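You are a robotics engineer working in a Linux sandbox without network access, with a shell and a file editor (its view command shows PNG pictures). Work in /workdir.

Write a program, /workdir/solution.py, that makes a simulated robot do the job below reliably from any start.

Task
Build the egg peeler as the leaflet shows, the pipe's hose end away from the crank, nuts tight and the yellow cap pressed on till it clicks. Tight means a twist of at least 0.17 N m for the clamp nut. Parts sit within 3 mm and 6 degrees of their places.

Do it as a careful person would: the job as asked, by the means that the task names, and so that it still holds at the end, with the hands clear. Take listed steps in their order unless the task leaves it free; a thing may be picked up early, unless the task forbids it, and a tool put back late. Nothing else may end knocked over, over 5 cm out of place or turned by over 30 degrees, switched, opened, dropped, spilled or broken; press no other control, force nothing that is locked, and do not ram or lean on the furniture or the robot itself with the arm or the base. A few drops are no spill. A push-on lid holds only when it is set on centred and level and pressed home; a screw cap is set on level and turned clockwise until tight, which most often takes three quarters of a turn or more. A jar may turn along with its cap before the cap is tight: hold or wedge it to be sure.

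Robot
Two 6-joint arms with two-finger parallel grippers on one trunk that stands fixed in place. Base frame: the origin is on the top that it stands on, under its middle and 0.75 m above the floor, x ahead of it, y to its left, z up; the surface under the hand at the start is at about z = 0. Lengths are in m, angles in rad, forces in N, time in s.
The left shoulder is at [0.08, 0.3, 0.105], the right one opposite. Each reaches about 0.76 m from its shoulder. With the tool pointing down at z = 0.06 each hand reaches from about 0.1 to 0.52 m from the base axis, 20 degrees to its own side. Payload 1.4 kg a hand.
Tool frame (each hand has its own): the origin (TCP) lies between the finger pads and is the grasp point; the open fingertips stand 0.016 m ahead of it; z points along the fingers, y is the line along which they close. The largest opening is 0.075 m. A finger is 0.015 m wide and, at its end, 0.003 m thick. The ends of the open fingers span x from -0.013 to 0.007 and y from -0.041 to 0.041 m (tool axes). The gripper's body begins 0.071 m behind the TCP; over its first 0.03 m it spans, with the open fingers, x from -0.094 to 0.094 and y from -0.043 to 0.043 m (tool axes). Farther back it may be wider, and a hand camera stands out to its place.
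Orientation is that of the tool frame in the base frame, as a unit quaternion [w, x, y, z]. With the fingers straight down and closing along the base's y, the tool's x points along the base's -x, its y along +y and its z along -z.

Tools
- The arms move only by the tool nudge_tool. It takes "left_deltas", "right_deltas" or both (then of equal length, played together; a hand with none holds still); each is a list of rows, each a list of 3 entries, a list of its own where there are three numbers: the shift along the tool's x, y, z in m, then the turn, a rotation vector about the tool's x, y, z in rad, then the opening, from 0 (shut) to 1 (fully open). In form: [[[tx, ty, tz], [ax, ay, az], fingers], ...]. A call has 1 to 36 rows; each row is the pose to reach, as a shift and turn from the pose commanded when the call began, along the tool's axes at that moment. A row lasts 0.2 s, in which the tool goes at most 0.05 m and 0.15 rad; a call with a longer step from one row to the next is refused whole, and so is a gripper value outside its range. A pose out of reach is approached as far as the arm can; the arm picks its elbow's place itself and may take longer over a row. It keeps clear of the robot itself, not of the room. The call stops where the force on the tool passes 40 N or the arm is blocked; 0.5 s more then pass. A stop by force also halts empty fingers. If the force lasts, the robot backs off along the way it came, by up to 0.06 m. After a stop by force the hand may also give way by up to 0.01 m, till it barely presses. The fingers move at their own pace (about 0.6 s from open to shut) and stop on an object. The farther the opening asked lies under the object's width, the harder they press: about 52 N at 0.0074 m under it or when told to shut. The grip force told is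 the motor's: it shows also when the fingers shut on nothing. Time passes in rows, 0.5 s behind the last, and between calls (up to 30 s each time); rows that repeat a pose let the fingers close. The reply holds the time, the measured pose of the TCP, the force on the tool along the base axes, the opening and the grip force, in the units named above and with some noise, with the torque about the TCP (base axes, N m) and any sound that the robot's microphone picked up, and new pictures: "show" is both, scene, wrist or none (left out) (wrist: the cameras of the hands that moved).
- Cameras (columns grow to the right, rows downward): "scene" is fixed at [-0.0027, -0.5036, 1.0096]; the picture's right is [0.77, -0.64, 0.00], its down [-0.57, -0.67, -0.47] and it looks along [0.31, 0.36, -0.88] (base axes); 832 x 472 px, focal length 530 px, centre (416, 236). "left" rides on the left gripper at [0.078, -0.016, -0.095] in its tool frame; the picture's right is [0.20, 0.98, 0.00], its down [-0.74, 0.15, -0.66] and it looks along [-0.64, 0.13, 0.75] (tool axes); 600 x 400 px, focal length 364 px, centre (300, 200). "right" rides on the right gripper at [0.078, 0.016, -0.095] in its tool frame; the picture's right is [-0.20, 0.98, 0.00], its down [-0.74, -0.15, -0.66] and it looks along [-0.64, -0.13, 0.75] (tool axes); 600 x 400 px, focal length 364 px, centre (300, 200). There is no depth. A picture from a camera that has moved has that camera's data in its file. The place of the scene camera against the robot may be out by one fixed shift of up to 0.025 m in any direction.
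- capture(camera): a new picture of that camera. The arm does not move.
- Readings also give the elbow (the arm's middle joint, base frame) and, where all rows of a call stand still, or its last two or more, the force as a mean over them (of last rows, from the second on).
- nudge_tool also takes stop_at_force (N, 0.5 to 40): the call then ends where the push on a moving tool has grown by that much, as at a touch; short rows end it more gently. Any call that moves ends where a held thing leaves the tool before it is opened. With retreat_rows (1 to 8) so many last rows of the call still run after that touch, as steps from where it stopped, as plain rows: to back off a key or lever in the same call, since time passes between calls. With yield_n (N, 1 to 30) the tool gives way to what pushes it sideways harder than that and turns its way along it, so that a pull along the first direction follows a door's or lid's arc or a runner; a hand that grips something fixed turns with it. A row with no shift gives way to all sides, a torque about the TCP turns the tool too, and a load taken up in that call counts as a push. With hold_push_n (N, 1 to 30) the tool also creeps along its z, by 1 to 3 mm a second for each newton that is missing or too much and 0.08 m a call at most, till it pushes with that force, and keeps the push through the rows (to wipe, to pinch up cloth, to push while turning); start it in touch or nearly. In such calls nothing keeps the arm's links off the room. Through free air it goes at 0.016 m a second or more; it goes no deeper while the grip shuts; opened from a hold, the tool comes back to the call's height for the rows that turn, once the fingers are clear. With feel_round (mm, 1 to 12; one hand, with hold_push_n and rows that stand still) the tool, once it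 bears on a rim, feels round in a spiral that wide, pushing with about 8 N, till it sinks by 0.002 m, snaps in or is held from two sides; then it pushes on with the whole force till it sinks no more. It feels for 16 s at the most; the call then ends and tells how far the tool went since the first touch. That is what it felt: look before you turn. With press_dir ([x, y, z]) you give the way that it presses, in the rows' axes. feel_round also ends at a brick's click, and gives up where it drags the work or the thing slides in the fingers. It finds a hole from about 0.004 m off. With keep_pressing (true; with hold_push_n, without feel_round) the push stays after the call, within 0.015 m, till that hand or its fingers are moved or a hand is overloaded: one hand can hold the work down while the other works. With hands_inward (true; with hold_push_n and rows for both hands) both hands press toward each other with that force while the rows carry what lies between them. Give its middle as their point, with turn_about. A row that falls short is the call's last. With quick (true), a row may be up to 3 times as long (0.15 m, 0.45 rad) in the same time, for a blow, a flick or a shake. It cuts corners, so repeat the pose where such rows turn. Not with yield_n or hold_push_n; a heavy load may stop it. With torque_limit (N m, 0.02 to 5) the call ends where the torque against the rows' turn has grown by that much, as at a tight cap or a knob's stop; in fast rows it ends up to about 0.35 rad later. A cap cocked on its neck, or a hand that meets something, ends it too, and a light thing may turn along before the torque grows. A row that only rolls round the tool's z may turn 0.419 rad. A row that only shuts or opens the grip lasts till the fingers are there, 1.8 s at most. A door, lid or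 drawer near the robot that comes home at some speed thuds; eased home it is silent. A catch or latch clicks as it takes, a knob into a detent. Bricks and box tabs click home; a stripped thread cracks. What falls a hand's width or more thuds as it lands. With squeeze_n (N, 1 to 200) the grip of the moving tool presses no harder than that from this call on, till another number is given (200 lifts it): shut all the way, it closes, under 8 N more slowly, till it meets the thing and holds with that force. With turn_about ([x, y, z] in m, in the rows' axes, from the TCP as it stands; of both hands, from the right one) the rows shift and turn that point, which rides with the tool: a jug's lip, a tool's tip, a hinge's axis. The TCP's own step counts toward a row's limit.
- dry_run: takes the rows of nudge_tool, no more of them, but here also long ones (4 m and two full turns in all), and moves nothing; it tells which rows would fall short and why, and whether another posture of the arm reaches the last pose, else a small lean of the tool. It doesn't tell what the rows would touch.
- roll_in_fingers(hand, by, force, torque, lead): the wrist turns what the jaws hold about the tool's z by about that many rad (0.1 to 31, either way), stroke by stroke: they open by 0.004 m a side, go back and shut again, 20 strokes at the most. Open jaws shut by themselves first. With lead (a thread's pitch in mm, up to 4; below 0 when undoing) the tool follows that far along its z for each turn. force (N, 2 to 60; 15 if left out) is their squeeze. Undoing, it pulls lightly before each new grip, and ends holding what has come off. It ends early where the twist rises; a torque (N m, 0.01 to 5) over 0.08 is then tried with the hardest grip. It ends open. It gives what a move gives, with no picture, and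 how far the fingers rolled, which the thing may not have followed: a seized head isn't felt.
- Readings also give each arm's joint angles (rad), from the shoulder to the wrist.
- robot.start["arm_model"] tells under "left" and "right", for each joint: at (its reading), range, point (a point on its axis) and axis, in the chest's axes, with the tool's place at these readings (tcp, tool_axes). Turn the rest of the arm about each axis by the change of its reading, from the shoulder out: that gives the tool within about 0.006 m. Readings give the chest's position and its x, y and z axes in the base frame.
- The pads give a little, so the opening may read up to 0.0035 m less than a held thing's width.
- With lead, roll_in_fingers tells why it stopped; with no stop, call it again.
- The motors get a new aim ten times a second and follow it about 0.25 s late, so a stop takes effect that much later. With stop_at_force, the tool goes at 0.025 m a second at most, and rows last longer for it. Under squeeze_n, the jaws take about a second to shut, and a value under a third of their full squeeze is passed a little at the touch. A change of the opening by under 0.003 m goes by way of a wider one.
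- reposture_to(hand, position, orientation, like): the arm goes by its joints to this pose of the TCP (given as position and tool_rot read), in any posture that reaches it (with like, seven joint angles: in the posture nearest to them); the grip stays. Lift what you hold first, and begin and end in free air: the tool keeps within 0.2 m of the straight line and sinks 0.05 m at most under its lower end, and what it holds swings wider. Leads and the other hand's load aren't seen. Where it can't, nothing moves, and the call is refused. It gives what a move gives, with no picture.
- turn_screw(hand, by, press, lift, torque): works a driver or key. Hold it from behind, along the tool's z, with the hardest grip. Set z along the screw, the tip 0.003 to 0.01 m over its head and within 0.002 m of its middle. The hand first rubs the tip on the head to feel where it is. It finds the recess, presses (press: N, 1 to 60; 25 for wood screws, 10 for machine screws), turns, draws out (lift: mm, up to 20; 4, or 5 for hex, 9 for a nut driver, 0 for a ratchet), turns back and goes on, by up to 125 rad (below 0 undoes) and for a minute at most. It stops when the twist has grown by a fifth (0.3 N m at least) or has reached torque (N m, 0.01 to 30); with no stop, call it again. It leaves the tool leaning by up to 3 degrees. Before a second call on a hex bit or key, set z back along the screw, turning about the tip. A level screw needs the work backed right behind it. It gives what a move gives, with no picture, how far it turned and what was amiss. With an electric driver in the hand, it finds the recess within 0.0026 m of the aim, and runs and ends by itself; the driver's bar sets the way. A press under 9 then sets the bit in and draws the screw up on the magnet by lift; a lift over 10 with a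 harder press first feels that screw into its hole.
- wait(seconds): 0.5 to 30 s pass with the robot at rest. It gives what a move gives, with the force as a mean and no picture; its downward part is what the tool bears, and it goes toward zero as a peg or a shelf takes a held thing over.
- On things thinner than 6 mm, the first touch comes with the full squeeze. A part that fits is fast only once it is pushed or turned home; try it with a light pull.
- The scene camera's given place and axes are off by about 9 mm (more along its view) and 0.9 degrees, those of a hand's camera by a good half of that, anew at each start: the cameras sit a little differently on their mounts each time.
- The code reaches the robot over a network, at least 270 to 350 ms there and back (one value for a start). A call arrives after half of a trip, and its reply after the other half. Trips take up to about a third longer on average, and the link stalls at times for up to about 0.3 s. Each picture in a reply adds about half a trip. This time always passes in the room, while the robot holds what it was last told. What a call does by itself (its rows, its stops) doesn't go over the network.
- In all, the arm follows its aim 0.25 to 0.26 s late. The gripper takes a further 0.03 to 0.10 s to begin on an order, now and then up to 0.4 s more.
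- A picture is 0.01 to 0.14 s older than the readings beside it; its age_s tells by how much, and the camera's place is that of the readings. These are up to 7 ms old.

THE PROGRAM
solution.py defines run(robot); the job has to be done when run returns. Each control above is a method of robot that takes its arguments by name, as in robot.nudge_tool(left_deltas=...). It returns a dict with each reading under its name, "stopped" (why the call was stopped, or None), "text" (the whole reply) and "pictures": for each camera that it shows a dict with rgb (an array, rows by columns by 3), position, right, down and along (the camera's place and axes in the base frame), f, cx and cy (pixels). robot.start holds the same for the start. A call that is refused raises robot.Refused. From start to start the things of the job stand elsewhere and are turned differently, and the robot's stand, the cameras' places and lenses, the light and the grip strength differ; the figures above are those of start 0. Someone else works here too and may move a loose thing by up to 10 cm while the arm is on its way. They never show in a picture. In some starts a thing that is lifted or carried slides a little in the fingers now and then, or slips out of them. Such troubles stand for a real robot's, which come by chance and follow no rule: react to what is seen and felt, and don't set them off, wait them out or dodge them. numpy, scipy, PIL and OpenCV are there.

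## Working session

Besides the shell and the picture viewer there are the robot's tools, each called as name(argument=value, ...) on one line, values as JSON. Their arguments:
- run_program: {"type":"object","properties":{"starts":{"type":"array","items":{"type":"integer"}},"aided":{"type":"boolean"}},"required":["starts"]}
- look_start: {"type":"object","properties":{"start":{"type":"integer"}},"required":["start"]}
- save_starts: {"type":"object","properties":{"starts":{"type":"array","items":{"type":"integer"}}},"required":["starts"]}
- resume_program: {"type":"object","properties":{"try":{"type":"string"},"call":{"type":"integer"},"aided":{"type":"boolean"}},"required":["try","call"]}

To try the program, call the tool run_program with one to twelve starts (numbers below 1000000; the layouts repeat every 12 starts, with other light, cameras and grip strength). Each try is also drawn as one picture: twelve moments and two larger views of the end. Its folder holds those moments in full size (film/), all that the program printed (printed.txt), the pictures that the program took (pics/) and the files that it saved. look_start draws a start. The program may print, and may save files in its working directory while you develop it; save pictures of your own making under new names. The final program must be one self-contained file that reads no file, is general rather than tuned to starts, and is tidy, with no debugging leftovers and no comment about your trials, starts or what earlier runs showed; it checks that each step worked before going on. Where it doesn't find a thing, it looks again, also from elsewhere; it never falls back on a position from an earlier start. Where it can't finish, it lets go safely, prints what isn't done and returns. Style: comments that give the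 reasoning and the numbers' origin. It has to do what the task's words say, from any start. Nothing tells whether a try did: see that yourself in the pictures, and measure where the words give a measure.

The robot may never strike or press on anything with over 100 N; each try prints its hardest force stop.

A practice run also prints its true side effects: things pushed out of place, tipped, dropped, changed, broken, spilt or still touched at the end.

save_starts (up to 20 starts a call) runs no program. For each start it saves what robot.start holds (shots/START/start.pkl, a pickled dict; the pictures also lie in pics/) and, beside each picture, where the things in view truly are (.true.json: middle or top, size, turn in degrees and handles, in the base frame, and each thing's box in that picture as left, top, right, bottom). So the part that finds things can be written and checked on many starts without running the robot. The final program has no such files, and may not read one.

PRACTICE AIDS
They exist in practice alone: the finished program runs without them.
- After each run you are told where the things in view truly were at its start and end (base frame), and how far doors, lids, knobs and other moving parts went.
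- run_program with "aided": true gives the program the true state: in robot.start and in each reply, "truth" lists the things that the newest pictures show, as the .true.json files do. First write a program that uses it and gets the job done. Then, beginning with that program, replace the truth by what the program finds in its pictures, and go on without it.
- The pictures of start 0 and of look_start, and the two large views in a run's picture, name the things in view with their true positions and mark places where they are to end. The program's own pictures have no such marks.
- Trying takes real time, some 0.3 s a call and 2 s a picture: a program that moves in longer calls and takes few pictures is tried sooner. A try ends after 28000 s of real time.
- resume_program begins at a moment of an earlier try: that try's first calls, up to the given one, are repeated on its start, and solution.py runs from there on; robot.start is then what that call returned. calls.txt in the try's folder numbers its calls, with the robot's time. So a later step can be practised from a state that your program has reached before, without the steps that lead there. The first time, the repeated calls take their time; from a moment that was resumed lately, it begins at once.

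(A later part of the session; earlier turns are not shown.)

```bash
cd /workdir; cat src/e_arm.py src/f_scene.py
```

```text
# ---------------------------------------------------------------- one arm and its calibration

def sag(hand, q):
    """How far the joints give under the arm's weight, unseen by the motors. The masses (kg) are
    estimates; the give (degrees per N m) was fitted to camera measurements along with them."""
    shoulder, elbow, pitch, wrist = np.moveaxis(skeleton(hand, q), -2, 0)
    T = tool_pose(hand, q)
    gripper = T[..., :3, 3] + T[..., :3, :3] @ np.array([-0.04, 0, -0.11])
    masses = [((shoulder + elbow) / 2, 1.0), ((elbow + pitch) / 2, 1.0), (wrist, 0.6), (gripper, 0.9)]
    outward = turns(2, q[..., 0])[..., :3, 0]
    moments = [sum(mass * ((X - joint) * outward).sum(-1) for X, mass in masses[k:])
               for k, joint in enumerate((shoulder, elbow, pitch))]
    twist = np.cross(gripper - wrist, -0.9 * EZ)
    yaw_axis = (turns(2, q[..., 0]) @ turns(1, q[..., 1:4].sum(-1)))[..., :3, 0]
    moments += [(twist * yaw_axis).sum(-1), (twist * T[..., :3, 2]).sum(-1)]
    return np.stack([0 * moments[0], *moments], -1) * 9.8 * DEG * np.array([0, 0.08, 0.07, 0.24, 1.18, 2.7])


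# What is calibrated for each arm, and how much it is expected to be off: the zeros of the six
# joints, the camera's mount (shift and turn), and the shift and tilt of the arm's foot.
ERROR_SPREAD = np.r_[np.array([0.5, 0.4, 0.4, 3, 2.2, 3]) * DEG, [0.5 * MM] * 3, [0.25 * DEG] * 3,
                     [2.5 * MM] * 3, [0.35 * DEG] * 2]
FOOT_TILT = np.array([0, -1.2 * DEG])  # the part of that tilt which every calibration finds


class Arm:
    """The state of one arm. `joints` and `aim` are in the motors' terms, which are some degrees
    off; `true_tool` and `joints_for` translate between those and true poses."""

    def __init__(self, hand, start):
        self.hand = hand
        self.read(start)
        self.aim = self.reading
        self.first_joints = self.joints
        self.measured_mount = camera_mount(hand)
        self.set_errors(np.zeros(len(ERROR_SPREAD)))
        self.opening = 1.0
        self.load = None  # the thing in the fingers
        self.hold = None  # its pose in the tool frame
        self.width = 0.0  # the opening at which they closed on it
        self.setbacks = []  # tool poses at which something did not work

    def read(self, reply):
        w, x, y, z = reply[self.hand + "_tool_rot"]
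        R = Rotation.from_quat([x, y, z, w]).as_matrix()
        picture = reply.get("pictures", {}).get(self.hand)
        if picture is not None:  # the camera's axes are told with one more digit than the tool's
            axes = np.transpose([picture["right"], picture["down"], picture["along"]])
            R = Rotation.from_matrix(axes).as_matrix() @ camera_mount(self.hand)[:3, :3].T
        self.reading = pose(R, reply[self.hand + "_position"])
        self.joints = joint_angles(self.hand, self.reading)
        self.gap = reply[self.hand + "_finger_gap"]
        self.force = np.array(reply[self.hand + "_contact_force"])
        self.torque = np.array(reply[self.hand + "_wrist_torque"])

    def set_errors(self, errors):
        self.errors = errors
        errors = errors * ERROR_SPREAD
        self.zeros = errors[:6]
        self.mount = nudged(self.measured_mount, errors[6:12])
        self.foot = pose(rot(np.r_[FOOT_TILT + errors[15:], 0]))
        # The readings are true, within millimetres, for the TCP in its starting posture.
        off = tool_pose(self.hand, self.first_joints) - self.true_tool(self.first_joints)
        self.foot[:3, 3] = off[:3, 3] + errors[12:15]

    def true_tool(self, q):
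        return self.foot @ tool_pose(self.hand, q + self.zeros + sag(self.hand, q))

    def joints_for(self, T):
        q = joint_angles(self.hand, inv(self.foot) @ T) - self.zeros
        return q - sag(self.hand, q)

    @property
    def tool(self):
        return self.true_tool(self.joints)

    def reluctance(self, tools):
        """A cost for poses within some 2 cm and 15 degrees of one that has failed before."""
        cost = np.zeros(len(tools))
        for T in self.setbacks:
            apart = (((tools - T)[:, :3] / [0.37, 0.37, 0.37, 0.02]) ** 2).sum((1, 2))
            cost += 5 * np.exp(-apart)
        return cost

    def load_points(self):
        return None if self.load is None else apply(self.hold, self.load.shape.edges[::4, :3])


Sighting = namedtuple("Sighting", "arm joints seen weight place")


def sighting(view, match, place):
    """The frame as one picture shows it. `place` numbers the places at which it has stood."""
    # 0.4 mm and 0.12 degrees are what the model of the arm leaves unexplained.
    variance = np.linalg.inv(match.certainty + leeway(30, 30, 6, 10)) \
        + np.linalg.inv(leeway(0.4, 0.4, 0.12, 0.12))
    weight = np.linalg.cholesky(np.linalg.inv(variance)).T
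    return Sighting(view.arm, view.joints, inv(view.pose) @ match.pose, weight, place)


def calibrate(arms, sightings):
    """Find the arms' errors with which all sightings agree on where the frame stood, flat on the
    table, and return its last place. Weights fall with the residual, so that a wrong sighting
    does little harm."""
    joints, seen, weights = (np.array([getattr(s, name) for s in sightings])
                             for name in ("joints", "seen", "weight"))
    _, first, place = np.unique([s.place for s in sightings], return_index=True, return_inverse=True)
    n = len(ERROR_SPREAD) * len(arms)

    def frame_poses(x):
        found = np.zeros_like(seen)
        for arm, errors in zip(arms, np.split(x[:n], len(arms))):
            arm.set_errors(errors)
            own = np.array([s.arm is arm for s in sightings])
            found[own] = arm.true_tool(joints[own]) @ arm.mount @ seen[own]
        return found

    def residuals(x):
        found, stood = frame_poses(x), x[n:].reshape(-1, 3)[place] * [MM, MM, DEG]
        turned = Rotation.from_matrix(found[:, :3, :3] @ turns(2, -stood[:, 2])[:, :3, :3]).as_rotvec()
        off = np.c_[found[:, :2, 3] - stood[:, :2], found[:, 2, 3], turned]
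        return np.r_[(weights @ off[..., None]).ravel(), x[:n]]

    x = np.concatenate([arm.errors for arm in arms])
    x = np.r_[x, np.ravel([(*T[:2, 3] / MM, heading(T[:, 0]) / DEG) for T in frame_poses(x)[first]])]
    for round_ in range(7):
        r = residuals(x)
        if round_ < 2:
            J = np.transpose([(residuals(x + 0.01 * e) - r) / 0.01 for e in np.eye(len(x))])
        worst = np.linalg.norm(r[:-n].reshape(-1, 6), axis=1)
        w = np.r_[np.repeat(1 / (1 + (worst / 4) ** 2 * (round_ > 0)), 6), np.ones(n)]
        x = x - np.linalg.solve((J.T * w) @ J, (J.T * w) @ r)
    frame_poses(x)
    return shift(*x[-3:-1] * MM) @ turn(EZ, x[-1] * DEG)


# ---------------------------------------------------------------- what lies where

def laid_flat(T):
    return shift(*T[:2, 3]) @ turn(EZ, heading(T[:, 0]))


class Thing:
    """Something on the table. A part that has been fitted has a `seat`: its pose on the frame."""

    def __init__(self, kind, T, belief=0.0):
        self.kind, self.shape, self.pose, self.belief = kind, kind.shape, T, belief
        self.seat = None
        self.held = False

    @property
    def place(self):
        return self.pose[:3, 3]

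    def overlaps(self, other):
        if np.linalg.norm(self.place - other.place) > self.kind.radius + other.kind.radius:
            return False
        return any(np.mean(a.shape.depth(apply(inv(a.pose) @ b.pose, b.shape.body)) > -2.5 * MM) > 0.45
                   for a, b in ((self, other), (other, self)))


# The robot's own fixed parts: the camera mast and the column of each arm.
MAST = Shape([post(0, 0, 56, (0, 60)), post(0, 0, 36, (60, 900))])
ARM_FOOT = Shape([post(0, 0, 42, (0, 70))])
ROBOT_PARTS = [(MAST, np.eye(4))] + [(ARM_FOOT, shift(*BASE[hand])) for hand in HANDS]


class Relief:
    """The height of the table and all that stands on it, in cells of 1 mm. What is clear of it
    can be reached from straight above."""

    LOW, SIZE = np.array([-0.3, -0.9]), (1200, 1800)

    def __init__(self, bodies):
        self.height = np.zeros(self.SIZE, np.float32)
        for shape, T in bodies:
            for solid in shape.solids:
                self._add(solid, T)
        self._widened = {0: self.height}

    def _add(self, solid, T):
        corners = (apply(T, solid.corners)[:, :2] - self.LOW) / MM
        low = np.clip(np.ceil(corners.min(0)).astype(int), 0, self.SIZE)
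        high = np.clip(np.floor(corners.max(0)).astype(int) + 1, 0, self.SIZE)
        x, y = (np.float32(self.LOW[k] + MM * np.arange(low[k], high[k])) for k in (0, 1))
        top = np.full((len(x), len(y)), 9, np.float32)
        bottom = -top
        for nx, ny, nz, d in np.float32(solid.planes @ inv(T)):
            level = -(nx * x[:, None] + (ny * y + d)) / (nz if abs(nz) > 1e-5 else np.float32(1e-5))
            if nz >= -1e-5:
                np.minimum(top, level, out=top)
            else:
                np.maximum(bottom, level, out=bottom)
        window = self.height[low[0]:high[0], low[1]:high[1]]
        np.maximum(window, np.where(top >= bottom, top, 0), out=window)

    def under(self, X, widen=0):
        """The greatest height within `widen` mm of each point."""
        if widen not in self._widened:
            self._widened[widen] = cv2.dilate(self.height, np.ones((2 * widen + 1,) * 2, np.uint8))
        i, j = (np.clip((X[..., k] - self.LOW[k]) / MM + 0.5, 0, self.SIZE[k] - 1).astype(np.int32)
                for k in (0, 1))
        return self._widened[widen][i, j]

    def clearance(self, X, widen=0):
        return (X[..., 2] - self.under(X, widen)).min(-1)


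class Scene:
    """All that has been found, and the means to find the rest in pictures."""

    def __init__(self):
        self.things = []
        self.mirages = []  # things once believed in, that a closer look did not bear out

    def of(self, kind):
        return [thing for thing in self.things if thing.kind is kind]

    @property
    def frame(self):
        return self.of(FRAME)[0]

    def missing(self, kinds):
        return [kind for kind in kinds if len(self.of(kind)) < kind.count]

    def move_frame(self, T):
        self.frame.pose = T
        for thing in self.things:
            if thing.seat is not None:
                thing.pose = T @ thing.seat

    def bodies(self, without=()):
        return (ROBOT_PARTS + [(WALL, leaflet.pose) for leaflet in self.of(LEAFLET)]
                + [(thing.shape, thing.pose) for thing in self.things if thing not in without and not thing.held])

    def hiders(self, view, T, radius, without=()):
        """The bodies that may stand between the camera and something at T."""
        sight = T[:3, 3] - view.eye
        kept = []
        for shape, where in self.bodies(without):
            to = apply(where, shape.corners.mean(0)) - view.eye
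            off = to - sight * np.clip(to @ sight / (sight @ sight), 0, 1)
            if np.linalg.norm(off) < radius + shape.radius and shape is not WALL:
                kept.append((shape, where))
        return kept

    def ground(self, xy):
        """The height of the table, or of the tray or the frame's plate that lies there."""
        for kind, top in ((TRAY, 8 * MM), (FRAME, PLATE_TOP * MM)):
            for thing in self.of(kind):
                if kind.shape.depth(apply(inv(thing.pose), [[*xy, thing.place[2] + top - MM]]))[0] > 0:
                    return top
        return 0.0

    def first_fit(self, view, kind, T):
        """Bring a rough find down to its ground and fit it; parts also lean on edges and pegs."""
        if kind in PARTS:
            sight = T[:3, 3] - view.eye
            T = shift(*sight * self.ground(T[:2, 3]) / sight[2]) @ T
            hiders = self.hiders(view, T, kind.radius, self.of(TRAY))
            return rate(view, kind, T, hiders, (3, 2, 1.3, 0.8), leeway(8, 3, 12, 10))
        return rate(view, kind, T, ROBOT_PARTS, (8, 5, 3, 1.5, 0.8), leeway(25, 1, 0.3, 8))

    def weigh(self, kind, T, views):
        """A thing at about T as all views together show it, with how well they bear it out."""
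        total, information, pull = 0, leeway(20, 5, 15, 15), np.zeros(6)
        weight = 0.35 if kind.radius < 0.03 else 0.1  # a small shape fits by chance more easily
        body = apply(T, kind.shape.body)
        worths = [view.shows(body).mean() ** 2 * min(1, (0.4 / np.linalg.norm(T[:3, 3] - view.eye)) ** 3)
                  for view in views]
        for k in np.argsort(worths)[::-1][:min(5, np.count_nonzero(worths))]:
            view = views[k]
            hiders = self.hiders(view, T, kind.radius, self.of(TRAY)) if kind in PARTS else ROBOT_PARTS
            match = rate(view, kind, T, hiders, (4, 2.2, 1.2, 0.8), leeway(4, 3, 5, 4))
            worth = match.share ** 2 * min(1, (0.4 / np.linalg.norm(T[:3, 3] - view.eye)) ** 3)
            total, weight = total + worth * match.score, weight + worth
            if match.score > 0.4:
                known = np.linalg.inv(np.linalg.inv(match.certainty + leeway(40, 40, 60, 60))
                                      + np.linalg.inv(leeway(1.5, 1.5, 0.5, 0.5)))
                information, pull = information + known, pull + known @ gap_between(match.pose, T)
        T = nudged(T, np.linalg.solve(information, pull))
        return Thing(kind, T if kind in PARTS else laid_flat(T), total / weight)

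    def candidates(self, kind, rest, views, overheads):
        rough = sorted(((score, T, overhead.view) for overhead in overheads
                        for score, T in overhead.search(kind, rest) if score > 0.28), key=lambda entry: -entry[0])
        tried, found = [], []
        for _, T, view in rough[:10 + 8 * kind.count]:
            if any(kind.apart(T, other) < 9 * MM for other in tried):
                continue
            match = self.first_fit(view, kind, T)
            if match.score > 0.33 and self.has_room(Thing(kind, match.pose)):
                found.append(self.weigh(kind, match.pose, views))
                tried += [T, found[-1].pose] * bool(match.score > 0.6)
        return found

    def cradled(self, kind, views):
        places = [tray.pose @ shift(*np.array(place) * MM) @ turn(EZ, side * np.pi / 2)
                  for tray in self.of(TRAY) for place in CRADLED.get(kind, ()) for side in BOTH]
        return [self.weigh(kind, T, views) for T in places]

    def admit(self, found, least):
        for thing in sorted(found, key=lambda thing: -thing.belief):
            if thing.belief > least and self.missing([thing.kind]) and self.has_room(thing):
                if thing.kind is TRAY:
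                    thing.shape = FITTED_TRAYS["left" if thing.place[1] > 0 else "right"]
                self.things.append(thing)

    def find(self, kinds, views, overheads, least):
        """Add what is missing of these kinds and is borne out at least that well. Large things
        come first, so that none of their features is taken for a small thing, and the usual way
        of lying before the others."""
        doubtful = []
        for kind in sorted(self.missing(kinds), key=lambda kind: -kind.radius):
            found = self.cradled(kind, views)
            self.admit(found, max(least, CERTAIN))
            for rest in range(len(kind.rests)):
                if self.missing([kind]):
                    found += self.candidates(kind, rest, views, overheads)
                    self.admit(found, max(least, CERTAIN))
            doubtful += found
        self.admit(doubtful, least)

    def has_room(self, thing):
        if thing.kind in PARTS and any(np.mean(TRAY_RIM.depth(apply(inv(tray.pose) @ thing.pose, thing.shape.body))
                                               > -2 * MM) > 0.45 for tray in self.of(TRAY)):
            return False
        solid = [other for other in self.things if other.kind is not TRAY or thing.kind is TRAY]
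        ghosts = [other for other in self.mirages if other.kind is thing.kind]
        return not any(thing.overlaps(other) for other in solid + ghosts if not other.held)


def rate(view, kind, T, hiders, blurs, prior):
    """Fit a model and mark it down for as much of it as has the wrong colour."""
    match = fit(view, kind.shape, T, prior, blurs, hiders)
    body = apply(match.pose, kind.shape.body)
    body = body[view.shows(body, hiders)]
    colour = view.colour_at(body, kind.colour).mean() if len(body) > 2 else 0.5
    return match._replace(score=match.score * (0.4 + 0.6 * ramp(colour, 0, 0.6)))


CERTAIN = 0.56
```

```bash
cd /workdir; cat src/g_reach.py src/h_motion.py
```

```text
# ---------------------------------------------------------------- room for the gripper

FULL_GAP = 0.075


def points_along(corners, pairs, step):
    ends = np.array(corners, float)[np.array(pairs)]
    return np.vstack([np.linspace(a, b, int(np.linalg.norm(a - b) / step) + 2) for a, b in ends]) * MM


TIP_POINTS = points_along(FINGER_TIP, [(0, 1), (2, 3), (0, 4), (1, 5), (2, 6), (3, 7)], 3.5)
ROOT_POINTS = points_along(FINGER_ROOT + [(-12, 5.7, -12), (-38, 20, -70)],
                           [(0, 4), (1, 5), (2, 6), (3, 7), (8, 9)], 7)
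# The body as the data sheet gives it, and the wrist behind it, both 8 mm small sideways.
BODY_POINTS = MM * np.array([*itertools.product(np.linspace(-86, 86, 10), (-35, -12, 12, 35), (-71,)),
                             *itertools.product((-88, -44, 0, 44, 92), (-38, 38), (-100, -125)),
                             *itertools.product((-84, -4), (-40, 40), (-150, -195))])


def placed(tools, points):
    tools = np.float32(tools)
    return np.float32(points) @ np.swapaxes(tools[..., :3, :3], -1, -2) + tools[..., None, :3, 3]


def clearance(relief, tools, gap, widen, load=None):
    """How high the gripper and its load are over all that stands within `widen` mm of them.
    Where its points are sparser, the relief is widened further to close the gaps."""
    found = [relief.clearance(placed(tools, BODY_POINTS), widen + 10)]
    for side in BOTH:
        finger = tools.copy()
        finger[..., :3, 3] += tools[..., :3, 1] * side * np.asarray(gap)[..., None] / 2
        found += [relief.clearance(placed(finger, TIP_POINTS * [1, side, 1]), widen),
                  relief.clearance(placed(finger, ROOT_POINTS * [1, side, 1]), widen + 2)]
    if load is not None:
        found.append(relief.clearance(placed(tools, load), widen + 2))
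    return np.min(found, axis=0)


def ease(q):
    """How far (rad) a posture is from the joints' ends and from a straight elbow."""
    return np.minimum(joint_room(q), np.nan_to_num(q[..., 2] + FOREARM_BEND) - 0.3)


def crowding(hand, q):
    """How much nearer than is comfortable (m) the arm is to the mast, or the hand to its own
    column and upper arm. Below these distances the robot's dry runs begin to refuse poses."""
    shoulder, elbow, pitch, wrist = np.moveaxis(skeleton(hand, q), -2, 0)
    X = placed(tool_pose(hand, q), MM * np.array([(0, -38, 0), (0, 38, 0), (-70, -38, -60), (-70, 38, -60),
                                                  (-44, 0, -110), (80, -25, -90), (80, 25, -90)]))
    keep = MM * np.array([85, 85, 85, 85, 148, 80, 80])
    arm = [BASE[hand] + 0 * shoulder, shoulder, 0.7 * shoulder + 0.3 * elbow, 0.4 * shoulder + 0.6 * elbow]
    own = [(keep - np.linalg.norm(X - point[..., None, :], axis=-1)).max(-1) for point in arm]
    forearm = np.linalg.norm(np.linspace(elbow, pitch, 7)[..., :2], axis=-1).min(0)
    gripper = np.linalg.norm([wrist[..., :2], X[..., 4, :2]], axis=-1).min(0)
    return np.max([*own, 0.075 - forearm, 0.095 - gripper], axis=0)


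# ---------------------------------------------------------------- grasps

# A pinch is a line through a part on which the pads can close: a point of it (mm), its
# direction, the part's width there, and a cost for being off centre or less firm.
Pinch = namedtuple("Pinch", "centre axis width cost")


def pinches(axis, width, centres, cost=0.0):
    first = np.array(centres[0])
    return [Pinch(c, axis, width, cost + 0.025 * np.linalg.norm(c - first)) for c in centres]


PINCHES = {
    PAN: pinches(EY, 54, [(x, 0, 5) for x in (0, -14, 14, -28, 28)]),
    BLOCK: pinches(EX, 17.9, [(0, y, z) for y in (0, -6, 6) for z in (4, -4)])
    + pinches(EX, 17.9, [(0, y, 4) for y in (-27, 27)], 1.5),
    DRIVE: pinches(EY, 24, [(x, 0, 0) for x in (8, -6, 22, -20, 36)]),
    IDLER: pinches(EY, 24, [(x, 0, 0) for x in (4, -10, 18, -24, 32)]),
    CLAMP: pinches(EX, 7.7, [(0, 0, z) for z in (0, 8, 18)])
    + pinches(EY, 22.6, [(0, 0, z) for z in (4, 16, 26)], 2) + pinches(EZ, 8.3, [(0, 24, -16)], 3),
    NUT: pinches(EY, 22.8, [(0, 0, 0)]) + pinches(EZ, 14, [(0, 0, 0)], 2),
    GUARD: pinches(EY, 3.8, [(x, 0, 10) for x in (0, -14, 14, -28, 28)])
    + pinches(EZ, 41.6, [(x, 0, 0) for x in (0, 20, 40)], 1),
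    SPACER: pinches(EY, 22, [(0, 0, z) for z in (3, 0, 7)]),
    WHEEL: pinches(EY, 23.8, [(0, 0, 5)]) + pinches(EZ, 8, [(-30, 0, -6)], 3),
    CAP: pinches(EY, 19.8, [(0, 0, -1)]),
    PIPE: pinches(EY, 12, [(x, 0, 0) for x in (-12, 2, -26, 16, -40)]),
}


class Grasps:
    """All ways to hold a kind of part: tool poses in its frame, as [grasp, symmetry]. The same
    grasp may be taken under one symmetry and given up under another."""

    TILTS = np.arange(0, 360, 10) * DEG

    def __init__(self, kind):
        tools, self.width, self.cost = [], [], []
        for pinch in PINCHES[kind]:
            for spin, side in itertools.product(self._spins(kind), BOTH):
                y = side * pinch.axis
                x = across(y)[0]
                fan = spin @ pose(np.c_[x, y, np.cross(x, y)], np.array(pinch.centre) * MM) @ turns(1, self.TILTS)
                for back in (4, 8, 11):  # the fingertips reach 16 mm less that past the pinch
                    tools += list(fan @ shift(z=-back * MM))
                    self.width += [pinch.width * MM] * len(fan)
                    self.cost += [pinch.cost + {4: 0, 8: 0.25, 11: 0.8}[back]] * len(fan)
        tools, self.width, self.cost = np.array(tools), np.array(self.width), np.array(self.cost)
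        keep = [self._fits(kind, T, width) for T, width in zip(tools, self.width)]
        self.width, self.cost = self.width[keep], self.cost[keep]
        angles = np.arange(0, 360, 15) * DEG
        spins = [np.eye(4)] if kind.spin is None else turns(int(kind.spin.argmax()), angles)
        self.symmetries = np.array([spin @ twin for twin in kind.twins for spin in spins])
        self.tools = self.symmetries @ tools[keep][:, None]

    @staticmethod
    def _spins(kind):
        """The wheel's hub is round, but its handle makes each way of closing on it another grasp."""
        return turns(2, np.arange(0, 180, 15) * DEG) if kind is WHEEL else [np.eye(4)]

    @staticmethod
    def _fits(kind, T, width):
        finger = np.vstack([TIP_POINTS, ROOT_POINTS])[::2] + [0, width / 2 + 4.5 * MM, 0]
        points = np.vstack([finger, finger * [1, -1, 1], BODY_POINTS[:40]])
        return kind.shape.depth(apply(T, points)).max() < -1.2 * MM


GRASPS = {kind: Grasps(kind) for kind in PARTS}


def grasp_costs(arm, T, tools, gaps, relief, rise):
    """What it costs this arm to have its tool at T @ tools [grasp, symmetry], opened by gaps
    [grasp]; infinite where the hand has no room, or can't also be `rise` higher."""
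    cost = np.full(tools.shape[:2], np.inf)
    up = T[2, :3] @ tools[..., :3, :3]
    index = np.argwhere((up[..., 2] < -0.55) & (np.abs(up[..., 1]) < 0.55))
    tools = T @ tools[tuple(index.T)]
    room = ease(arm.joints_for(shift(z=rise) @ tools))
    index, tools, room = (a[room > 0.04] for a in (index, tools, room))
    q, gap = arm.joints_for(tools), gaps[index[:, 0]]
    room = np.minimum(room, ease(q))
    fits = (room > 0.04) & (clearance(relief, tools, gap, 0) > 1.2 * MM)
    index, tools, room, q, gap = (a[fits] for a in (index, tools, room, q, gap))
    tight = sum(clearance(relief, tools, gap, widen) < above * MM for widen, above in ((2, 2), (5, 3.5)))
    cost[tuple(index.T)] = (0.7 * tight + 10 * np.maximum(0.2 - room, 0) + 2 * (1 + tools[:, 2, 2])
                            + 6 * tools[:, 2, 1] ** 2 + 150 * np.maximum(crowding(arm.hand, q) + 0.005, 0)
                            + arm.reluctance(tools))
    return cost


# ---------------------------------------------------------------- moving the arms

class Trouble(Exception):
    """A step did not work out; the job looks again and decides what to do about it."""


class Missing(Trouble):
    """A thing is not where it was thought to be."""

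    def __init__(self, thing):
        super().__init__(f"the {thing.kind.name} is not where it was")
        self.thing = thing


ROW_SHIFT, ROW_TURN, MOST_ROWS = 0.047, 0.142, 36  # just inside the limits of nudge_tool
LIFTED = np.array([0, -0.25, 1.55, 1.35, 0, 0])  # a posture with the hand high over everything


def strides(tools):
    """The lengths of the steps along a path of poses, in rows at full speed."""
    moved = np.linalg.norm(np.diff(tools[..., :3, 3], axis=-2), axis=-1)
    cosine = ((tools[..., 1:, :3, :3] * tools[..., :-1, :3, :3]).sum((-1, -2)) - 1) / 2
    return np.maximum(moved / ROW_SHIFT, np.arccos(np.clip(cosine, -1, 1)) / ROW_TURN)


def through(postures, n):
    """A path with n steps from each posture (along the second last axis) to the next."""
    legs = np.linspace(postures[..., :-1, :], postures[..., 1:, :], n, endpoint=False, axis=-2)
    return np.concatenate([legs.reshape(*postures.shape[:-2], -1, 6), postures[..., -1:, :]], axis=-2)


def straight(A, B, n=12):
    step = gap_between(B, A)
    return np.array([nudged(A, s * step) for s in np.linspace(0, 1, n + 1)])


def paced(hand, path, pace, rows=None):
    """Rows along a path of postures that start and end gently and peak at `pace` of full speed."""
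    along = np.r_[0, np.cumsum(strides(tool_pose(hand, path)) + 1e-9)]
    rows = rows or int(1.45 * along[-1] / pace) + 2
    speed = np.r_[np.sin(np.pi * (np.arange(rows) + 0.5) / rows) ** 0.75, 0]  # a last row to come to rest
    at = along[-1] * np.cumsum(speed) / speed.sum()
    return tool_pose(hand, np.transpose([np.interp(at, along, angles) for angles in path.T]))


def ways_up(q):
    """Postures over q, from q itself to ones that clear everything."""
    high = LIFTED + q * [1, 0, 0, 0, 0, 1]
    return np.array([q + share * (high - q) - [0, back, 0, 0, 0, 0]
                     for share, back in ((0, 0), (0, 0.1), (0, 0.22), (0, 0.4), (0.2, 0.08), (0.5, 0.1), (1, 0))])


def deltas(rows, openings=None):
    """The arguments that tell the robot to take each arm through its poses."""
    return {arm.hand + "_deltas": [[T[:3, 3].tolist(), rotvec(T[:3, :3]).tolist(), opening] for T, opening
                                   in zip(inv(arm.aim) @ poses, openings or itertools.repeat(arm.opening))]
            for arm, poses in rows.items()}


class Rig:
    """The robot's controls. Poses handed to it are true poses; see Arm."""

    def __init__(self, robot):
        self.robot = robot
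        self.arms = [Arm(hand, robot.start) for hand in HANDS]

    def call(self, control, **arguments):
        reply = getattr(self.robot, control)(**arguments)
        for arm in self.arms:
            arm.read(reply)
        return reply

    def play(self, rows, show="none", openings=None, **options):
        """Run rows, given per arm as poses in the motors' terms; tell whether all went through."""
        length = max(len(poses) for poses in rows.values())
        for first in range(0, length, MOST_ROWS):
            part = {arm: poses[np.minimum(np.arange(first, min(first + MOST_ROWS, length)), len(poses) - 1)]
                    for arm, poses in rows.items()}
            self.reply = self.call("nudge_tool", show=show, **deltas(part, openings), **options)
            short = [arm for arm in rows if any(key.startswith(arm.hand + " hand out of reach") for key in self.reply)]
            for arm, poses in part.items():
                # After a stop or a shortfall, or a call that felt its way, the robot aims at where it is.
                cut = self.reply["stopped"] or arm in short or "hold_push_n" in options
                arm.aim = arm.reading if cut else poses[-1]
            if self.reply["stopped"] or short:
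                return False
        return True

    def can_reach(self, arm, q):
        """Whether the robot would let the arm go on to this posture; it has limits of its own."""
        path = tool_pose(arm.hand, np.linspace(joint_angles(arm.hand, arm.aim), q, 7)[1:])
        return "fall short" not in self.robot.dry_run(**deltas({arm: path}))["text"]

    def glide(self, arm, T, pace=0.3, **options):
        """Go straight to T, keeping the small lead that the aim has over the tool."""
        path = arm.joints_for(straight(arm.tool, T))
        if joint_room(path[1:]).min() < -0.02:
            raise Trouble("a pose is out of reach")
        path += joint_angles(arm.hand, arm.aim) - path[0]
        return self.play({arm: paced(arm.hand, path, pace)}, **options)

    def settle(self, arm, T, within):
        """Reach T closely: the joints' friction leaves each move a little short."""
        for _ in range(4):
            off = gap_between(T, arm.tool)
            if np.linalg.norm(off[:3]) < within and np.linalg.norm(off[3:]) < 12 * within:
                return
            if not self.glide(arm, T) or np.linalg.norm(arm.force) > 12:
                break
        if np.linalg.norm(gap_between(T, arm.tool)[:3]) > 3 * MM:
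            arm.setbacks.append(T)
            raise Trouble("the hand does not get where it should")

    def press(self, arm, force, rows=3, **options):
        """Bear straight down with that force, whichever way the tool leans."""
        lower = tool_pose(arm.hand, arm.joints_for(shift(z=-5 * MM) @ arm.tool))
        down = arm.aim[:3, :3].T @ unit(lower[:3, 3] - tool_pose(arm.hand, arm.joints_for(arm.tool))[:3, 3])
        return self.play({arm: np.array([arm.aim] * rows)}, hold_push_n=force, press_dir=down.tolist(), **options)

    def route(self, arm, goal, relief):
        """The cheapest of some ways through the air, by its length and by how close it passes."""
        start = joint_angles(arm.hand, arm.aim)
        paths = through(np.array([[start, a, b, goal] for a in ways_up(start) for b in ways_up(goal)]), 12)
        paths = paths[joint_room(paths[:, 2:-2]).min(1) > min(0.01, joint_room(start), joint_room(goal)) - 1e-6]
        tools = arm.true_tool(paths)
        steps = strides(tools)
        load = arm.load_points()
        near, wide = (clearance(relief, tools, arm.gap, widen, load) for widen in (1, 9))
        allowed = np.minimum(near[:, [0, -1]].min(1, keepdims=True), 0) - 1.5 * MM
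        low = np.minimum(wide, tools[..., 2, 3] - 0.06)  # small things may lie where none is known
        risk = np.clip(0.025 - low, 0, 0.04) + 2 * np.maximum(crowding(arm.hand, paths), 0)
        cost = (steps * (1 + 150 * (risk[:, 1:] + risk[:, :-1]))).sum(1) + 1e4 * (near < allowed).any(1)
        if cost.min() >= 1e4:
            raise Trouble("no clear way")
        return paths[cost.argmin()]

    def travel(self, goals):
        """Move arms through the air; each has a goal posture and a relief to keep clear of."""
        rows = {arm: paced(arm.hand, self.route(arm, *goal), 0.75 if arm.load else 0.95)
                for arm, goal in goals.items()}
        if not self.play(rows):
            raise Trouble("a move was cut short: " + (self.reply["stopped"] or "out of reach"))

    def grip(self, arm, gap):
        arm.opening = float(np.clip(gap / FULL_GAP, 0, 1))
        self.play({arm: arm.aim[None]})

    def looks(self, arms):
        self.play({arm: arm.aim[None] for arm in arms}, show="wrist")
        return [View(self.reply["pictures"][arm.hand], arm, arm.joints, arm.gap) for arm in arms]

    def look(self, arm):
        return self.looks([arm])[0]
```

```bash
cd /workdir; cat src/i_survey.py src/j_hands.py
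```

```text
# ---------------------------------------------------------------- looking around

# Places on the table, 2 cm apart, that one of the arms can reach.
CELLS = np.array([(x, y, 0.012) for x in np.arange(0.02, 0.73, 0.02) for y in np.arange(-0.66, 0.67, 0.02)])
CELLS = CELLS[np.min([np.linalg.norm(CELLS - BASE[hand], axis=1) for hand in HANDS], axis=0) < 0.64]
CELLS = CELLS[np.min([np.linalg.norm(CELLS - T[:3, 3], axis=1) for _, T in ROBOT_PARTS], axis=0) > 0.06]

# Until they have been found, the frame and the parts may stand anywhere, and the leaflet anywhere
# at the back. While both arms move, each keeps to its half; else the other one is parked.
ANYTHING_LOW = (Shape([box((-100, 760), (-700, 700), (0, 108))]), np.eye(4))
ANY_LEAFLET = (Shape([slab((-700, 700), [(-480, 0), (-630, 270), (-760, 270), (-760, 0)])]), turn(EZ, np.pi / 2))
FENCE = Shape([box((-100, 430), (-40, 40), (0, 600))])
PARKED = {hand: np.array([0.8 * side, -0.45, 1.6, 1.3, 0, 0]) for hand, side in SIDE.items()}


def sharpness(points, cameras):
    """How well, from 0 to 1, cameras [..., 4, 4] show things at points, by distance and slant."""
    sight = np.float32(points) - np.float32(cameras[..., None, :3, 3])
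    far = np.linalg.norm(sight, axis=-1)
    return np.minimum((0.27 / far) ** 2, 1) * ramp(-sight[..., 2] / far, 0.2, 0.6)


class Viewpoints:
    """Postures from which one arm can look at the table, on its own side and over everything."""

    def __init__(self, arm):
        self.arm = arm
        low, high = (-1.7, 0.1, 0.24, 2.0, -1.0, -2.0), (1.7, 0.44, 0.52, 3.5, 1.0, 2.0)
        q = bend_arm(*np.random.default_rng(0).uniform(low, high, (40000, 6)).T)
        q = q[(ease(q) > 0.08) & (crowding(arm.hand, np.nan_to_num(q)) < -0.01)][:6000]
        relief = Relief(ROBOT_PARTS + [ANYTHING_LOW, ANY_LEAFLET, (FENCE, shift(y=-0.04 * SIDE[arm.hand]))])
        self.postures = q[clearance(relief, arm.true_tool(q), FULL_GAP, 14) > 0.03][:1500]
        # Directions from the camera, in steps of 10 pixels, in which the fingers leave the view free.
        slopes = np.stack([*np.meshgrid(np.arange(-29, 30), np.arange(-19, 16)), np.full((35, 59), 36.4)], -1)
        rays = apply(arm.mount, slopes.reshape(-1, 3))
        hidden = np.any([shape.hides(apply(inv(T), rays), apply(inv(T), arm.mount[:3, 3]), 3 * MM)
                         for shape, T in fingers_at(np.eye(4), FULL_GAP)], axis=0)
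        self.free = np.pad(~hidden.reshape(35, 59), 1)
        self.freshness = np.ones(len(self.postures))

    def take(self, number):
        """That posture. It and those near it are passed over for the next few pictures."""
        eyes = (tool_pose(self.arm.hand, self.postures) @ self.arm.mount)[:, :3, 3]
        near = np.exp(-(np.linalg.norm(eyes - eyes[number], axis=1) / 0.07) ** 2)
        self.freshness = (0.1 + 0.9 * self.freshness) * (1 - near)
        return self.postures[number]

    def sights(self, points):
        """How well each posture shows each point."""
        cameras = np.float32(self.arm.true_tool(self.postures) @ self.arm.mount)
        X = (np.float32(points) - cameras[:, None, :3, 3]) @ cameras[:, :3, :3]
        u, v = (np.clip(36.4 * X[..., k] / np.maximum(X[..., 2], 1e-3) + middle, 0, 2 * middle).astype(int)
                for k, middle in ((0, 30), (1, 20)))
        return self.free[np.minimum(v, 36), u] * sharpness(points, cameras)


class Lookout(Rig):
    """The robot with its picture of the table, and the ways to keep that up to date."""

    def __init__(self, robot):
        super().__init__(robot)
        self.scene = Scene()
        self.viewpoints = {arm: Viewpoints(arm) for arm in self.arms}
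        self.sightings = []
        self.frame_places = 0  # how often the frame has been moved

    def relief(self, arm=None, without=(), fence=0.29):
        """What an arm has to keep clear of; the other arm is beyond a fence, that far over."""
        bodies = self.scene.bodies(without) + [ANY_LEAFLET] * bool(self.scene.missing([LEAFLET]))
        bodies += [ANYTHING_LOW] * bool(self.scene.missing([FRAME]))
        return Relief(bodies + ([(FENCE, shift(y=-fence * SIDE[arm.hand]))] if arm else []))

    def look_from(self, goals):
        """Send arms to postures on their own sides, and take a picture with each."""
        self.travel({arm: (q, self.relief(arm, fence=0.04 if len(goals) > 1 else 0.29)) for arm, q in goals.items()})
        return self.looks(list(goals))

    def look_at(self, unseen, arms):
        """Take the pictures that show the most of what is unseen (a weight for each of CELLS,
        which is lowered by as much as they do show)."""
        goals, left, open_ = {}, unseen.copy(), unseen > 0.01 * unseen.max()
        for arm in arms:
            points = self.viewpoints[arm]
            sights = points.sights(CELLS[open_])
            way = np.abs(points.postures - arm.joints).max(1)
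            best = (sights @ np.float32(left[open_]) * (1 - 0.04 * way) * points.freshness).argmax()
            goals[arm] = points.take(best)
            left[open_] *= 1 - 0.8 * sights[best]
        views = self.look_from(goals)
        for view in views:
            unseen *= self.left_unseen(view)
        return views

    def left_unseen(self, view):
        """What a picture leaves of the chance that something lies at each of CELLS unnoticed."""
        left = 1 - 0.8 * view.shows(CELLS, self.scene.bodies(self.scene.of(TRAY))) * sharpness(CELLS, view.pose)
        for leaflet in self.scene.of(LEAFLET):
            x, y, _ = apply(inv(leaflet.pose), CELLS).T
            left[(x > 0.18) | ((x > 0.03) & (np.abs(y) < 0.2))] = 0
        return left

    def survey(self):
        views = self.find_frame()
        views += self.study_frame()
        unseen = np.ones(len(CELLS))
        for view in views:
            view.refresh()
            unseen *= self.left_unseen(view)
        for _ in range(4):
            views += self.look_at(unseen, self.arms)
        self.search((TRAY, LEAFLET, *PARTS), unseen, views)

    def find_frame(self):
        """Look at the middle of the table till the frame shows whole. The first pictures also
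        tell where each camera sits on its gripper."""
        unseen = np.exp(-0.5 * (((CELLS - [0.35, 0, 0]) / [0.12, 0.17, 1]) ** 2).sum(1))
        views, mounts, found = [], {}, []
        for round_ in range(8):
            new = self.look_at(unseen, self.arms)
            views += new
            for view in new:
                mount, score = measure_mount(view)
                if score > mounts.get(view.arm, 0):
                    mounts[view.arm], view.arm.measured_mount = score, mount
                    view.arm.set_errors(view.arm.errors)
                view.refresh()
                for _, T in Overhead(view, ROBOT_PARTS).search(FRAME, 0)[:3]:
                    found += [(rate(view, FRAME, U, ROBOT_PARTS, (8, 5, 3, 1.5, 0.8), UNCALIBRATED), view)
                              for U in (T, T @ shift(sum(PIERS) * MM) @ turn(EZ, np.pi))]
            match, view = max(found, key=lambda entry: entry[0].score * ramp(entry[0].share, 0.3, 0.9))
            if round_ > 0 and match.score * ramp(match.share, 0.3, 0.9) > 0.68 - 0.03 * round_:
                self.sightings.append(sighting(view, match, 0))
                self.scene.things.append(Thing(FRAME, calibrate(self.arms, self.sightings)))
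                self.sight_frame([other for other in views if other is not view])
                return views
        raise Trouble("the frame is not to be seen")

    def sight_frame(self, views):
        """Calibrate the arms further with those of the views that show the frame well."""
        frame = self.scene.frame
        for view in views:
            view.refresh()
            matches = [rate(view, FRAME, T, ROBOT_PARTS, (8, 5, 3, 1.5, 0.8), UNCALIBRATED)
                       for T in (frame.pose, slid(view, FRAME.shape, frame.pose, 0.04))]
            match = max(matches, key=lambda match: match.score)
            if match.score > 0.6 and match.share > 0.4:
                self.sightings.append(sighting(view, match, self.frame_places))
                frame.pose = calibrate(self.arms, self.sightings)

    def study_frame(self):
        """Look at the frame from postures that differ as much as they can in every joint."""
        views, tried = [], {arm: [s.joints for s in self.sightings if s.arm is arm] for arm in self.arms}
        for round_ in range(7):
            if round_ >= 3 and min(sum(s.arm is arm for s in self.sightings) for arm in self.arms) >= 5:
                break
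            goals = {}
            for arm, points in self.viewpoints.items():
                sights = points.sights(apply(self.scene.frame.pose, thinned(FRAME.shape.edges, 60)[:, :3]))
                worth = (sights > 0).mean(1) ** 3 * sights.mean(1) ** 0.5
                good = points.postures[np.argsort(worth)[-70:]]
                apart = (good[:, None] - np.array(tried[arm] + [np.full(6, 9)])) * [1, 1, 1, 1, 1, 0.4]
                goals[arm] = good[np.linalg.norm(apart, axis=2).min(1).argmax()]
                tried[arm].append(goals[arm])
            views += self.look_from(goals)
            self.sight_frame(views[-2:])
        return views

    def search(self, kinds, unseen, views):
        """Find what is missing of these kinds, in the views given and in as many more as it takes.
        The longer it takes, the fainter a find will do; each is checked from close by later."""
        overheads = []
        for least in (0.56, 0.54, 0.5, 0.46, 0.42, 0.38, 0.34, 0.34):
            hiders = self.scene.bodies(self.scene.of(TRAY))
            overheads += [Overhead(view, hiders) for view in views[len(overheads):]]
            self.scene.find([kind for kind in kinds if kind.facing], views, overheads, least - 0.14)
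            self.scene.find([kind for kind in kinds if not kind.facing], views, overheads, least)
            if not self.scene.missing(kinds):
                return
            for _ in range(2):
                views += self.look_at(unseen, self.arms)


UNCALIBRATED = leeway(30, 30, 6, 10)  # how far off a picture can be before the arm is calibrated


# ---------------------------------------------------------------- the leaflet

# A step puts a kind of part on a seat (mm, in the frame). The part first meets what guides it
# `entry` mm higher, and is let go `drop` mm over its seat if the fingers have no room lower down.
Step = namedtuple("Step", "kind seat entry drop")
MIDDLE = sum(PIERS) / 2


def steps_of(kind, places, entry, drop=0):
    return [Step(kind, shift(*np.array(place) * MM), entry * MM, drop * MM) for place in places]


STAGES = [steps_of(PAN, [(MIDDLE, 0, 30)], 66),
          steps_of(BLOCK, [(x, 0, 63) for x in PIERS], 50),
          steps_of(DRIVE, [(MIDDLE, -ROLLER_Y, 62.5)], 18),
          steps_of(IDLER, [(MIDDLE, ROLLER_Y, 62.5)], 18, 11),
          steps_of(CLAMP, [(x, 0, 96) for x in PIERS], 24),
          steps_of(NUT, [(x, y * STUD_Y, 91.3) for x in PIERS for y in BOTH], 16),
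          steps_of(GUARD, [(MIDDLE, y * GUARD_Y, 81.3) for y in BOTH], 22),
          steps_of(SPACER, [(*SPINDLE_XY, 61)], 58),
          steps_of(WHEEL, [(*SPINDLE_XY, 84)], 32),
          steps_of(CAP, [(*SPINDLE_XY, 104)], 10),
          steps_of(PIPE, [(MIDDLE, 0, 132)], 14)]


# ---------------------------------------------------------------- taking parts and putting them down

# One carry of a part: `grasp` is the tool's pose in the part's frame, and `stop` the place on
# the table where it is to be put down for another grasp, or None if it goes to its seat.
Carry = namedtuple("Carry", "cost arm grasp width stop")
REGRASP_COST = 3.5
LIFT = 0.028


class Hands(Lookout):

    def taking_costs(self, kind, T, relief):
        """[arm, grasp, symmetry], for a part that lies at T."""
        grasps = GRASPS[kind]
        return np.array([grasp_costs(arm, T, grasps.tools, grasps.width + 8 * MM, relief, 0.022) for arm in self.arms])

    def seating_costs(self, step, relief, arms, tools, widths):
        goal = self.scene.frame.pose @ shift(z=step.drop) @ step.seat
        rise = step.entry - step.drop + 6 * MM
        return 1.5 * np.array([grasp_costs(arm, goal, tools, widths + 4 * MM, relief, rise) for arm in arms])

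    def stops(self, kind, relief):
        """Poses, well spread, in which a part can stand free on the table or on a tray."""
        rest = kind.rests[0]
        poses = headings_of(kind, rest, 0.2 * kind.radius)
        reach = np.array([np.linalg.norm(CELLS - BASE[hand], axis=1) for hand in HANDS])
        cells = CELLS[np.argsort(np.abs(reach.max(0) - 0.37) + 2 * np.maximum(0.22 - reach.min(0), 0))]
        found = []
        for T in poses:
            X = cells[:, None] + apply(T, thinned(kind.shape.edges, 120)[:, :3])
            ground = relief.under(X).min(1)
            free = (relief.under(X, 14).max(1) < ground + 0.5 * MM) & (ground < 9 * MM)
            for _ in range(max(4, 16 // len(poses))):
                if free.any():
                    k = free.argmax()
                    found.append(shift(*cells[k, :2], ground[k]) @ T)
                    free &= np.linalg.norm(cells - cells[k], axis=1) > 0.07
        return found

    def plan(self, thing, step, detours=True):
        """The first carry of the cheapest way to get a thing to its seat. Where no grasp suits
        both ends, that way leads over one or two stops on the table."""
        grasps, relief = GRASPS[thing.kind], self.relief(None, [thing])
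        take = self.taking_costs(thing.kind, thing.pose, relief)
        first = take.min(2) + grasps.cost
        onward = self.seating_costs(step, relief, self.arms, grasps.tools, grasps.width).min(2)
        stops, way = [None], np.zeros(onward.shape, int)
        if detours and (first + onward).min() > first.min() + REGRASP_COST + (grasps.cost + onward).min() + 1:
            stops += self.stops(thing.kind, relief)
            there = np.array([self.taking_costs(thing.kind, T, relief).min(2) for T in stops[1:]])
            for _ in range(2):
                from_stop = REGRASP_COST + (there + grasps.cost + onward).min((1, 2))
                ways = np.concatenate([onward[None], there + from_stop[:, None, None]])
                way, onward = np.where(ways.argmin(0) > 0, ways.argmin(0), way), ways.min(0)
        a, k = np.unravel_index((first + onward).argmin(), first.shape)
        return Carry(first[a, k] + onward[a, k], self.arms[a], grasps.tools[k, take[a, k].argmin()],
                     grasps.width[k], stops[way[a, k]])

    def go(self, arm, q):
        for other in self.arms:
            if other is not arm and np.abs(other.joints - PARKED[other.hand]).max() > 0.1:
                self.travel({other: (PARKED[other.hand], self.relief())})
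        self.travel({arm: (q, self.relief(arm))})

    def over(self, arm, T, height):
        """The posture that has the tool so much over T. What the wrist can't keep upright of
        that height is made by leaning the whole arm back."""
        for share in (1, 0.75, 0.5, 0.25, 0):
            q = arm.joints_for(shift(z=share * height) @ T)
            if ease(q) > 0.03:
                break
        return q - [0, (1 - share) * height / np.linalg.norm((T[:3, 3] - BASE[arm.hand])[:2]), 0, 0, 0, 0]

    def rise(self, arm, height):
        path = through(np.array([arm.joints, self.over(arm, arm.tool, height / 2), self.over(arm, arm.tool, height)]), 4)
        return self.play({arm: paced(arm.hand, path, 0.3)})

    def refit(self, view, thing, reach):
        hiders = self.scene.hiders(view, thing.pose, thing.kind.radius, [thing] + self.scene.of(TRAY))
        matches = [rate(view, thing.kind, T, hiders, (6, 4, 2.5, 1.5, 0.8), leeway(6, 2, 4, 8))
                   for T in (thing.pose, slid(view, thing.shape, thing.pose, reach, hiders))]
        return max(matches, key=lambda match: match.score)

    def inspect(self, thing, arm, reach):
        """Bring a thing's pose up to date from where the hand is."""
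        match = self.refit(self.look(arm), thing, reach)
        note(" see", thing.kind.name, arm.hand, match.score, match.share, gap_between(match.pose, thing.pose) * U)
        if match.score < 0.33:
            raise Missing(thing)
        thing.pose = match.pose

    def approach(self, thing, step):
        """Hover over a thing, and settle on a carry that the robot can make."""
        arm, looked = None, False
        for _ in range(14):
            carry = self.plan(thing, step)
            if not np.isfinite(carry.cost):
                break
            T = thing.pose @ carry.grasp
            if carry.arm is not arm:
                arm = carry.arm
                arm.opening = 1.0
                self.go(arm, self.over(arm, T, 0.075))
                self.inspect(thing, arm, 0.015)
            elif crowding(arm.hand, arm.joints_for(T)) < -0.03 or self.can_reach(arm, arm.joints_for(T)):
                return carry
            else:
                arm.setbacks.append(T)
        raise Trouble(f"no hand can take the {thing.kind.name}")

    def pick(self, thing, step):
        carry = self.approach(thing, step)
        arm = carry.arm
        note("PICK", thing.kind.name, arm.hand, carry.cost, carry.grasp[:3, 3] / MM, (thing.pose @ carry.grasp)[:3, 2] * 10, carry.stop is not None and carry.stop[:3, 3] / MM)
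        self.go(arm, self.over(arm, thing.pose @ carry.grasp, 0.03))
        before = thing.pose
        self.inspect(thing, arm, 0.004)
        T = thing.kind.nearest(thing.pose, before) @ carry.grasp
        arm.opening = min((carry.width + 0.009) / FULL_GAP, 1)
        self.settle(arm, shift(z=0.02) @ T, 1.0 * MM)
        self.glide(arm, T)
        self.settle(arm, T, 1.2 * MM)
        self.grip(arm, 0)
        note(" gap", arm.gap / MM, carry.width / MM, "off", gap_between(arm.tool, T) * U)
        if abs(arm.gap + 0.8 * MM - carry.width) > 2.5 * MM:
            arm.setbacks.append(T)
            self.let_go(arm)
            raise Trouble(f"the fingers missed the {thing.kind.name}")
        arm.load, arm.hold, arm.width, thing.held = thing, inv(arm.tool) @ thing.pose, arm.gap, True
        self.rise(arm, LIFT)
        return carry

    def let_go(self, arm):
        """Open a little and go up. The aim is first brought back to the hand, lest it spring."""
        self.play({arm: paced(arm.hand, np.array([joint_angles(arm.hand, arm.aim), arm.joints]), 0.3)})
        self.grip(arm, arm.gap + 0.006)
        if arm.load:
            arm.load.pose, arm.load.held, arm.load = arm.tool @ arm.hold, False, None
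        self.rise(arm, 0.04)

    def fit_load(self, view):
        """Find the held part in the picture. The pads centre it and set it square to them, but
        it may have slid down between them, and pivoted about the line on which they close."""
        arm = view.arm
        if arm.gap < arm.width - 2.5 * MM:
            raise Missing(arm.load)
        axes = np.kron(np.eye(2), view.tool[:3, :3])
        prior = axes @ np.diag(1 / np.r_[np.array([3, 0.4, 2]) * MM, np.array([1.5, 4, 1.5]) * DEG] ** 2) @ axes.T
        down = -view.tool[2, :3] * [1, 0, 1]
        best = None
        for drop, pivot in itertools.product(np.arange(0, 31, 5) * MM, np.array([0, -8, 8, -18, 18]) * DEG):
            T = view.tool @ turn(EY, pivot) @ shift(*drop * down) @ arm.hold
            match = fit(view, arm.load.shape, T, prior, (9, 6, 4, 2.5, 1.5, 0.8))
            if best is None or match.score * ramp(match.share, 0.05, 0.2) > best.score + 0.05:
                best = match
            if best.score > 0.55:
                break
        hold = arm.load.kind.nearest(inv(view.tool) @ best.pose, arm.hold)
        note("  load", best.score, best.share, gap_between(hold, arm.hold) * U)
        if best.score > 0.3:
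            arm.hold = hold

    def set_down(self, arm, stop):
        """Stand the load on the table at that stop, or else at the best one for the way it is held."""
        thing, relief = arm.load, self.relief()
        for near in (0.05, 0.012):
            tools = (GRASPS[thing.kind].symmetries @ inv(arm.hold))[None]
            T = self.cheapest(arm, tools, [stop] * (stop is not None), relief)
            if T is None:
                T = self.cheapest(arm, tools, self.stops(thing.kind, relief), relief)
            if T is None:
                raise Trouble(f"the {thing.kind.name} can't be put down as it is held")
            stop = T @ arm.hold
            self.go(arm, self.over(arm, T, near))
            self.fit_load(self.look(arm))
        T = thing.kind.nearest(stop, arm.tool @ arm.hold) @ inv(arm.hold)
        self.settle(arm, shift(z=8 * MM) @ T, 1.5 * MM)
        self.glide(arm, shift(z=-2 * MM) @ T, 0.15, stop_at_force=6)
        self.let_go(arm)
        thing.pose = stop

    def cheapest(self, arm, tools, places, relief):
        options = [(cost, T @ tool) for T in places for cost, tool in
                   zip(grasp_costs(arm, T, tools, np.array([arm.width + 6 * MM]), relief, 0.015)[0], tools[0])]
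        cost, T = min(options, key=lambda option: option[0], default=(np.inf, None))
        return T if np.isfinite(cost) else None
```

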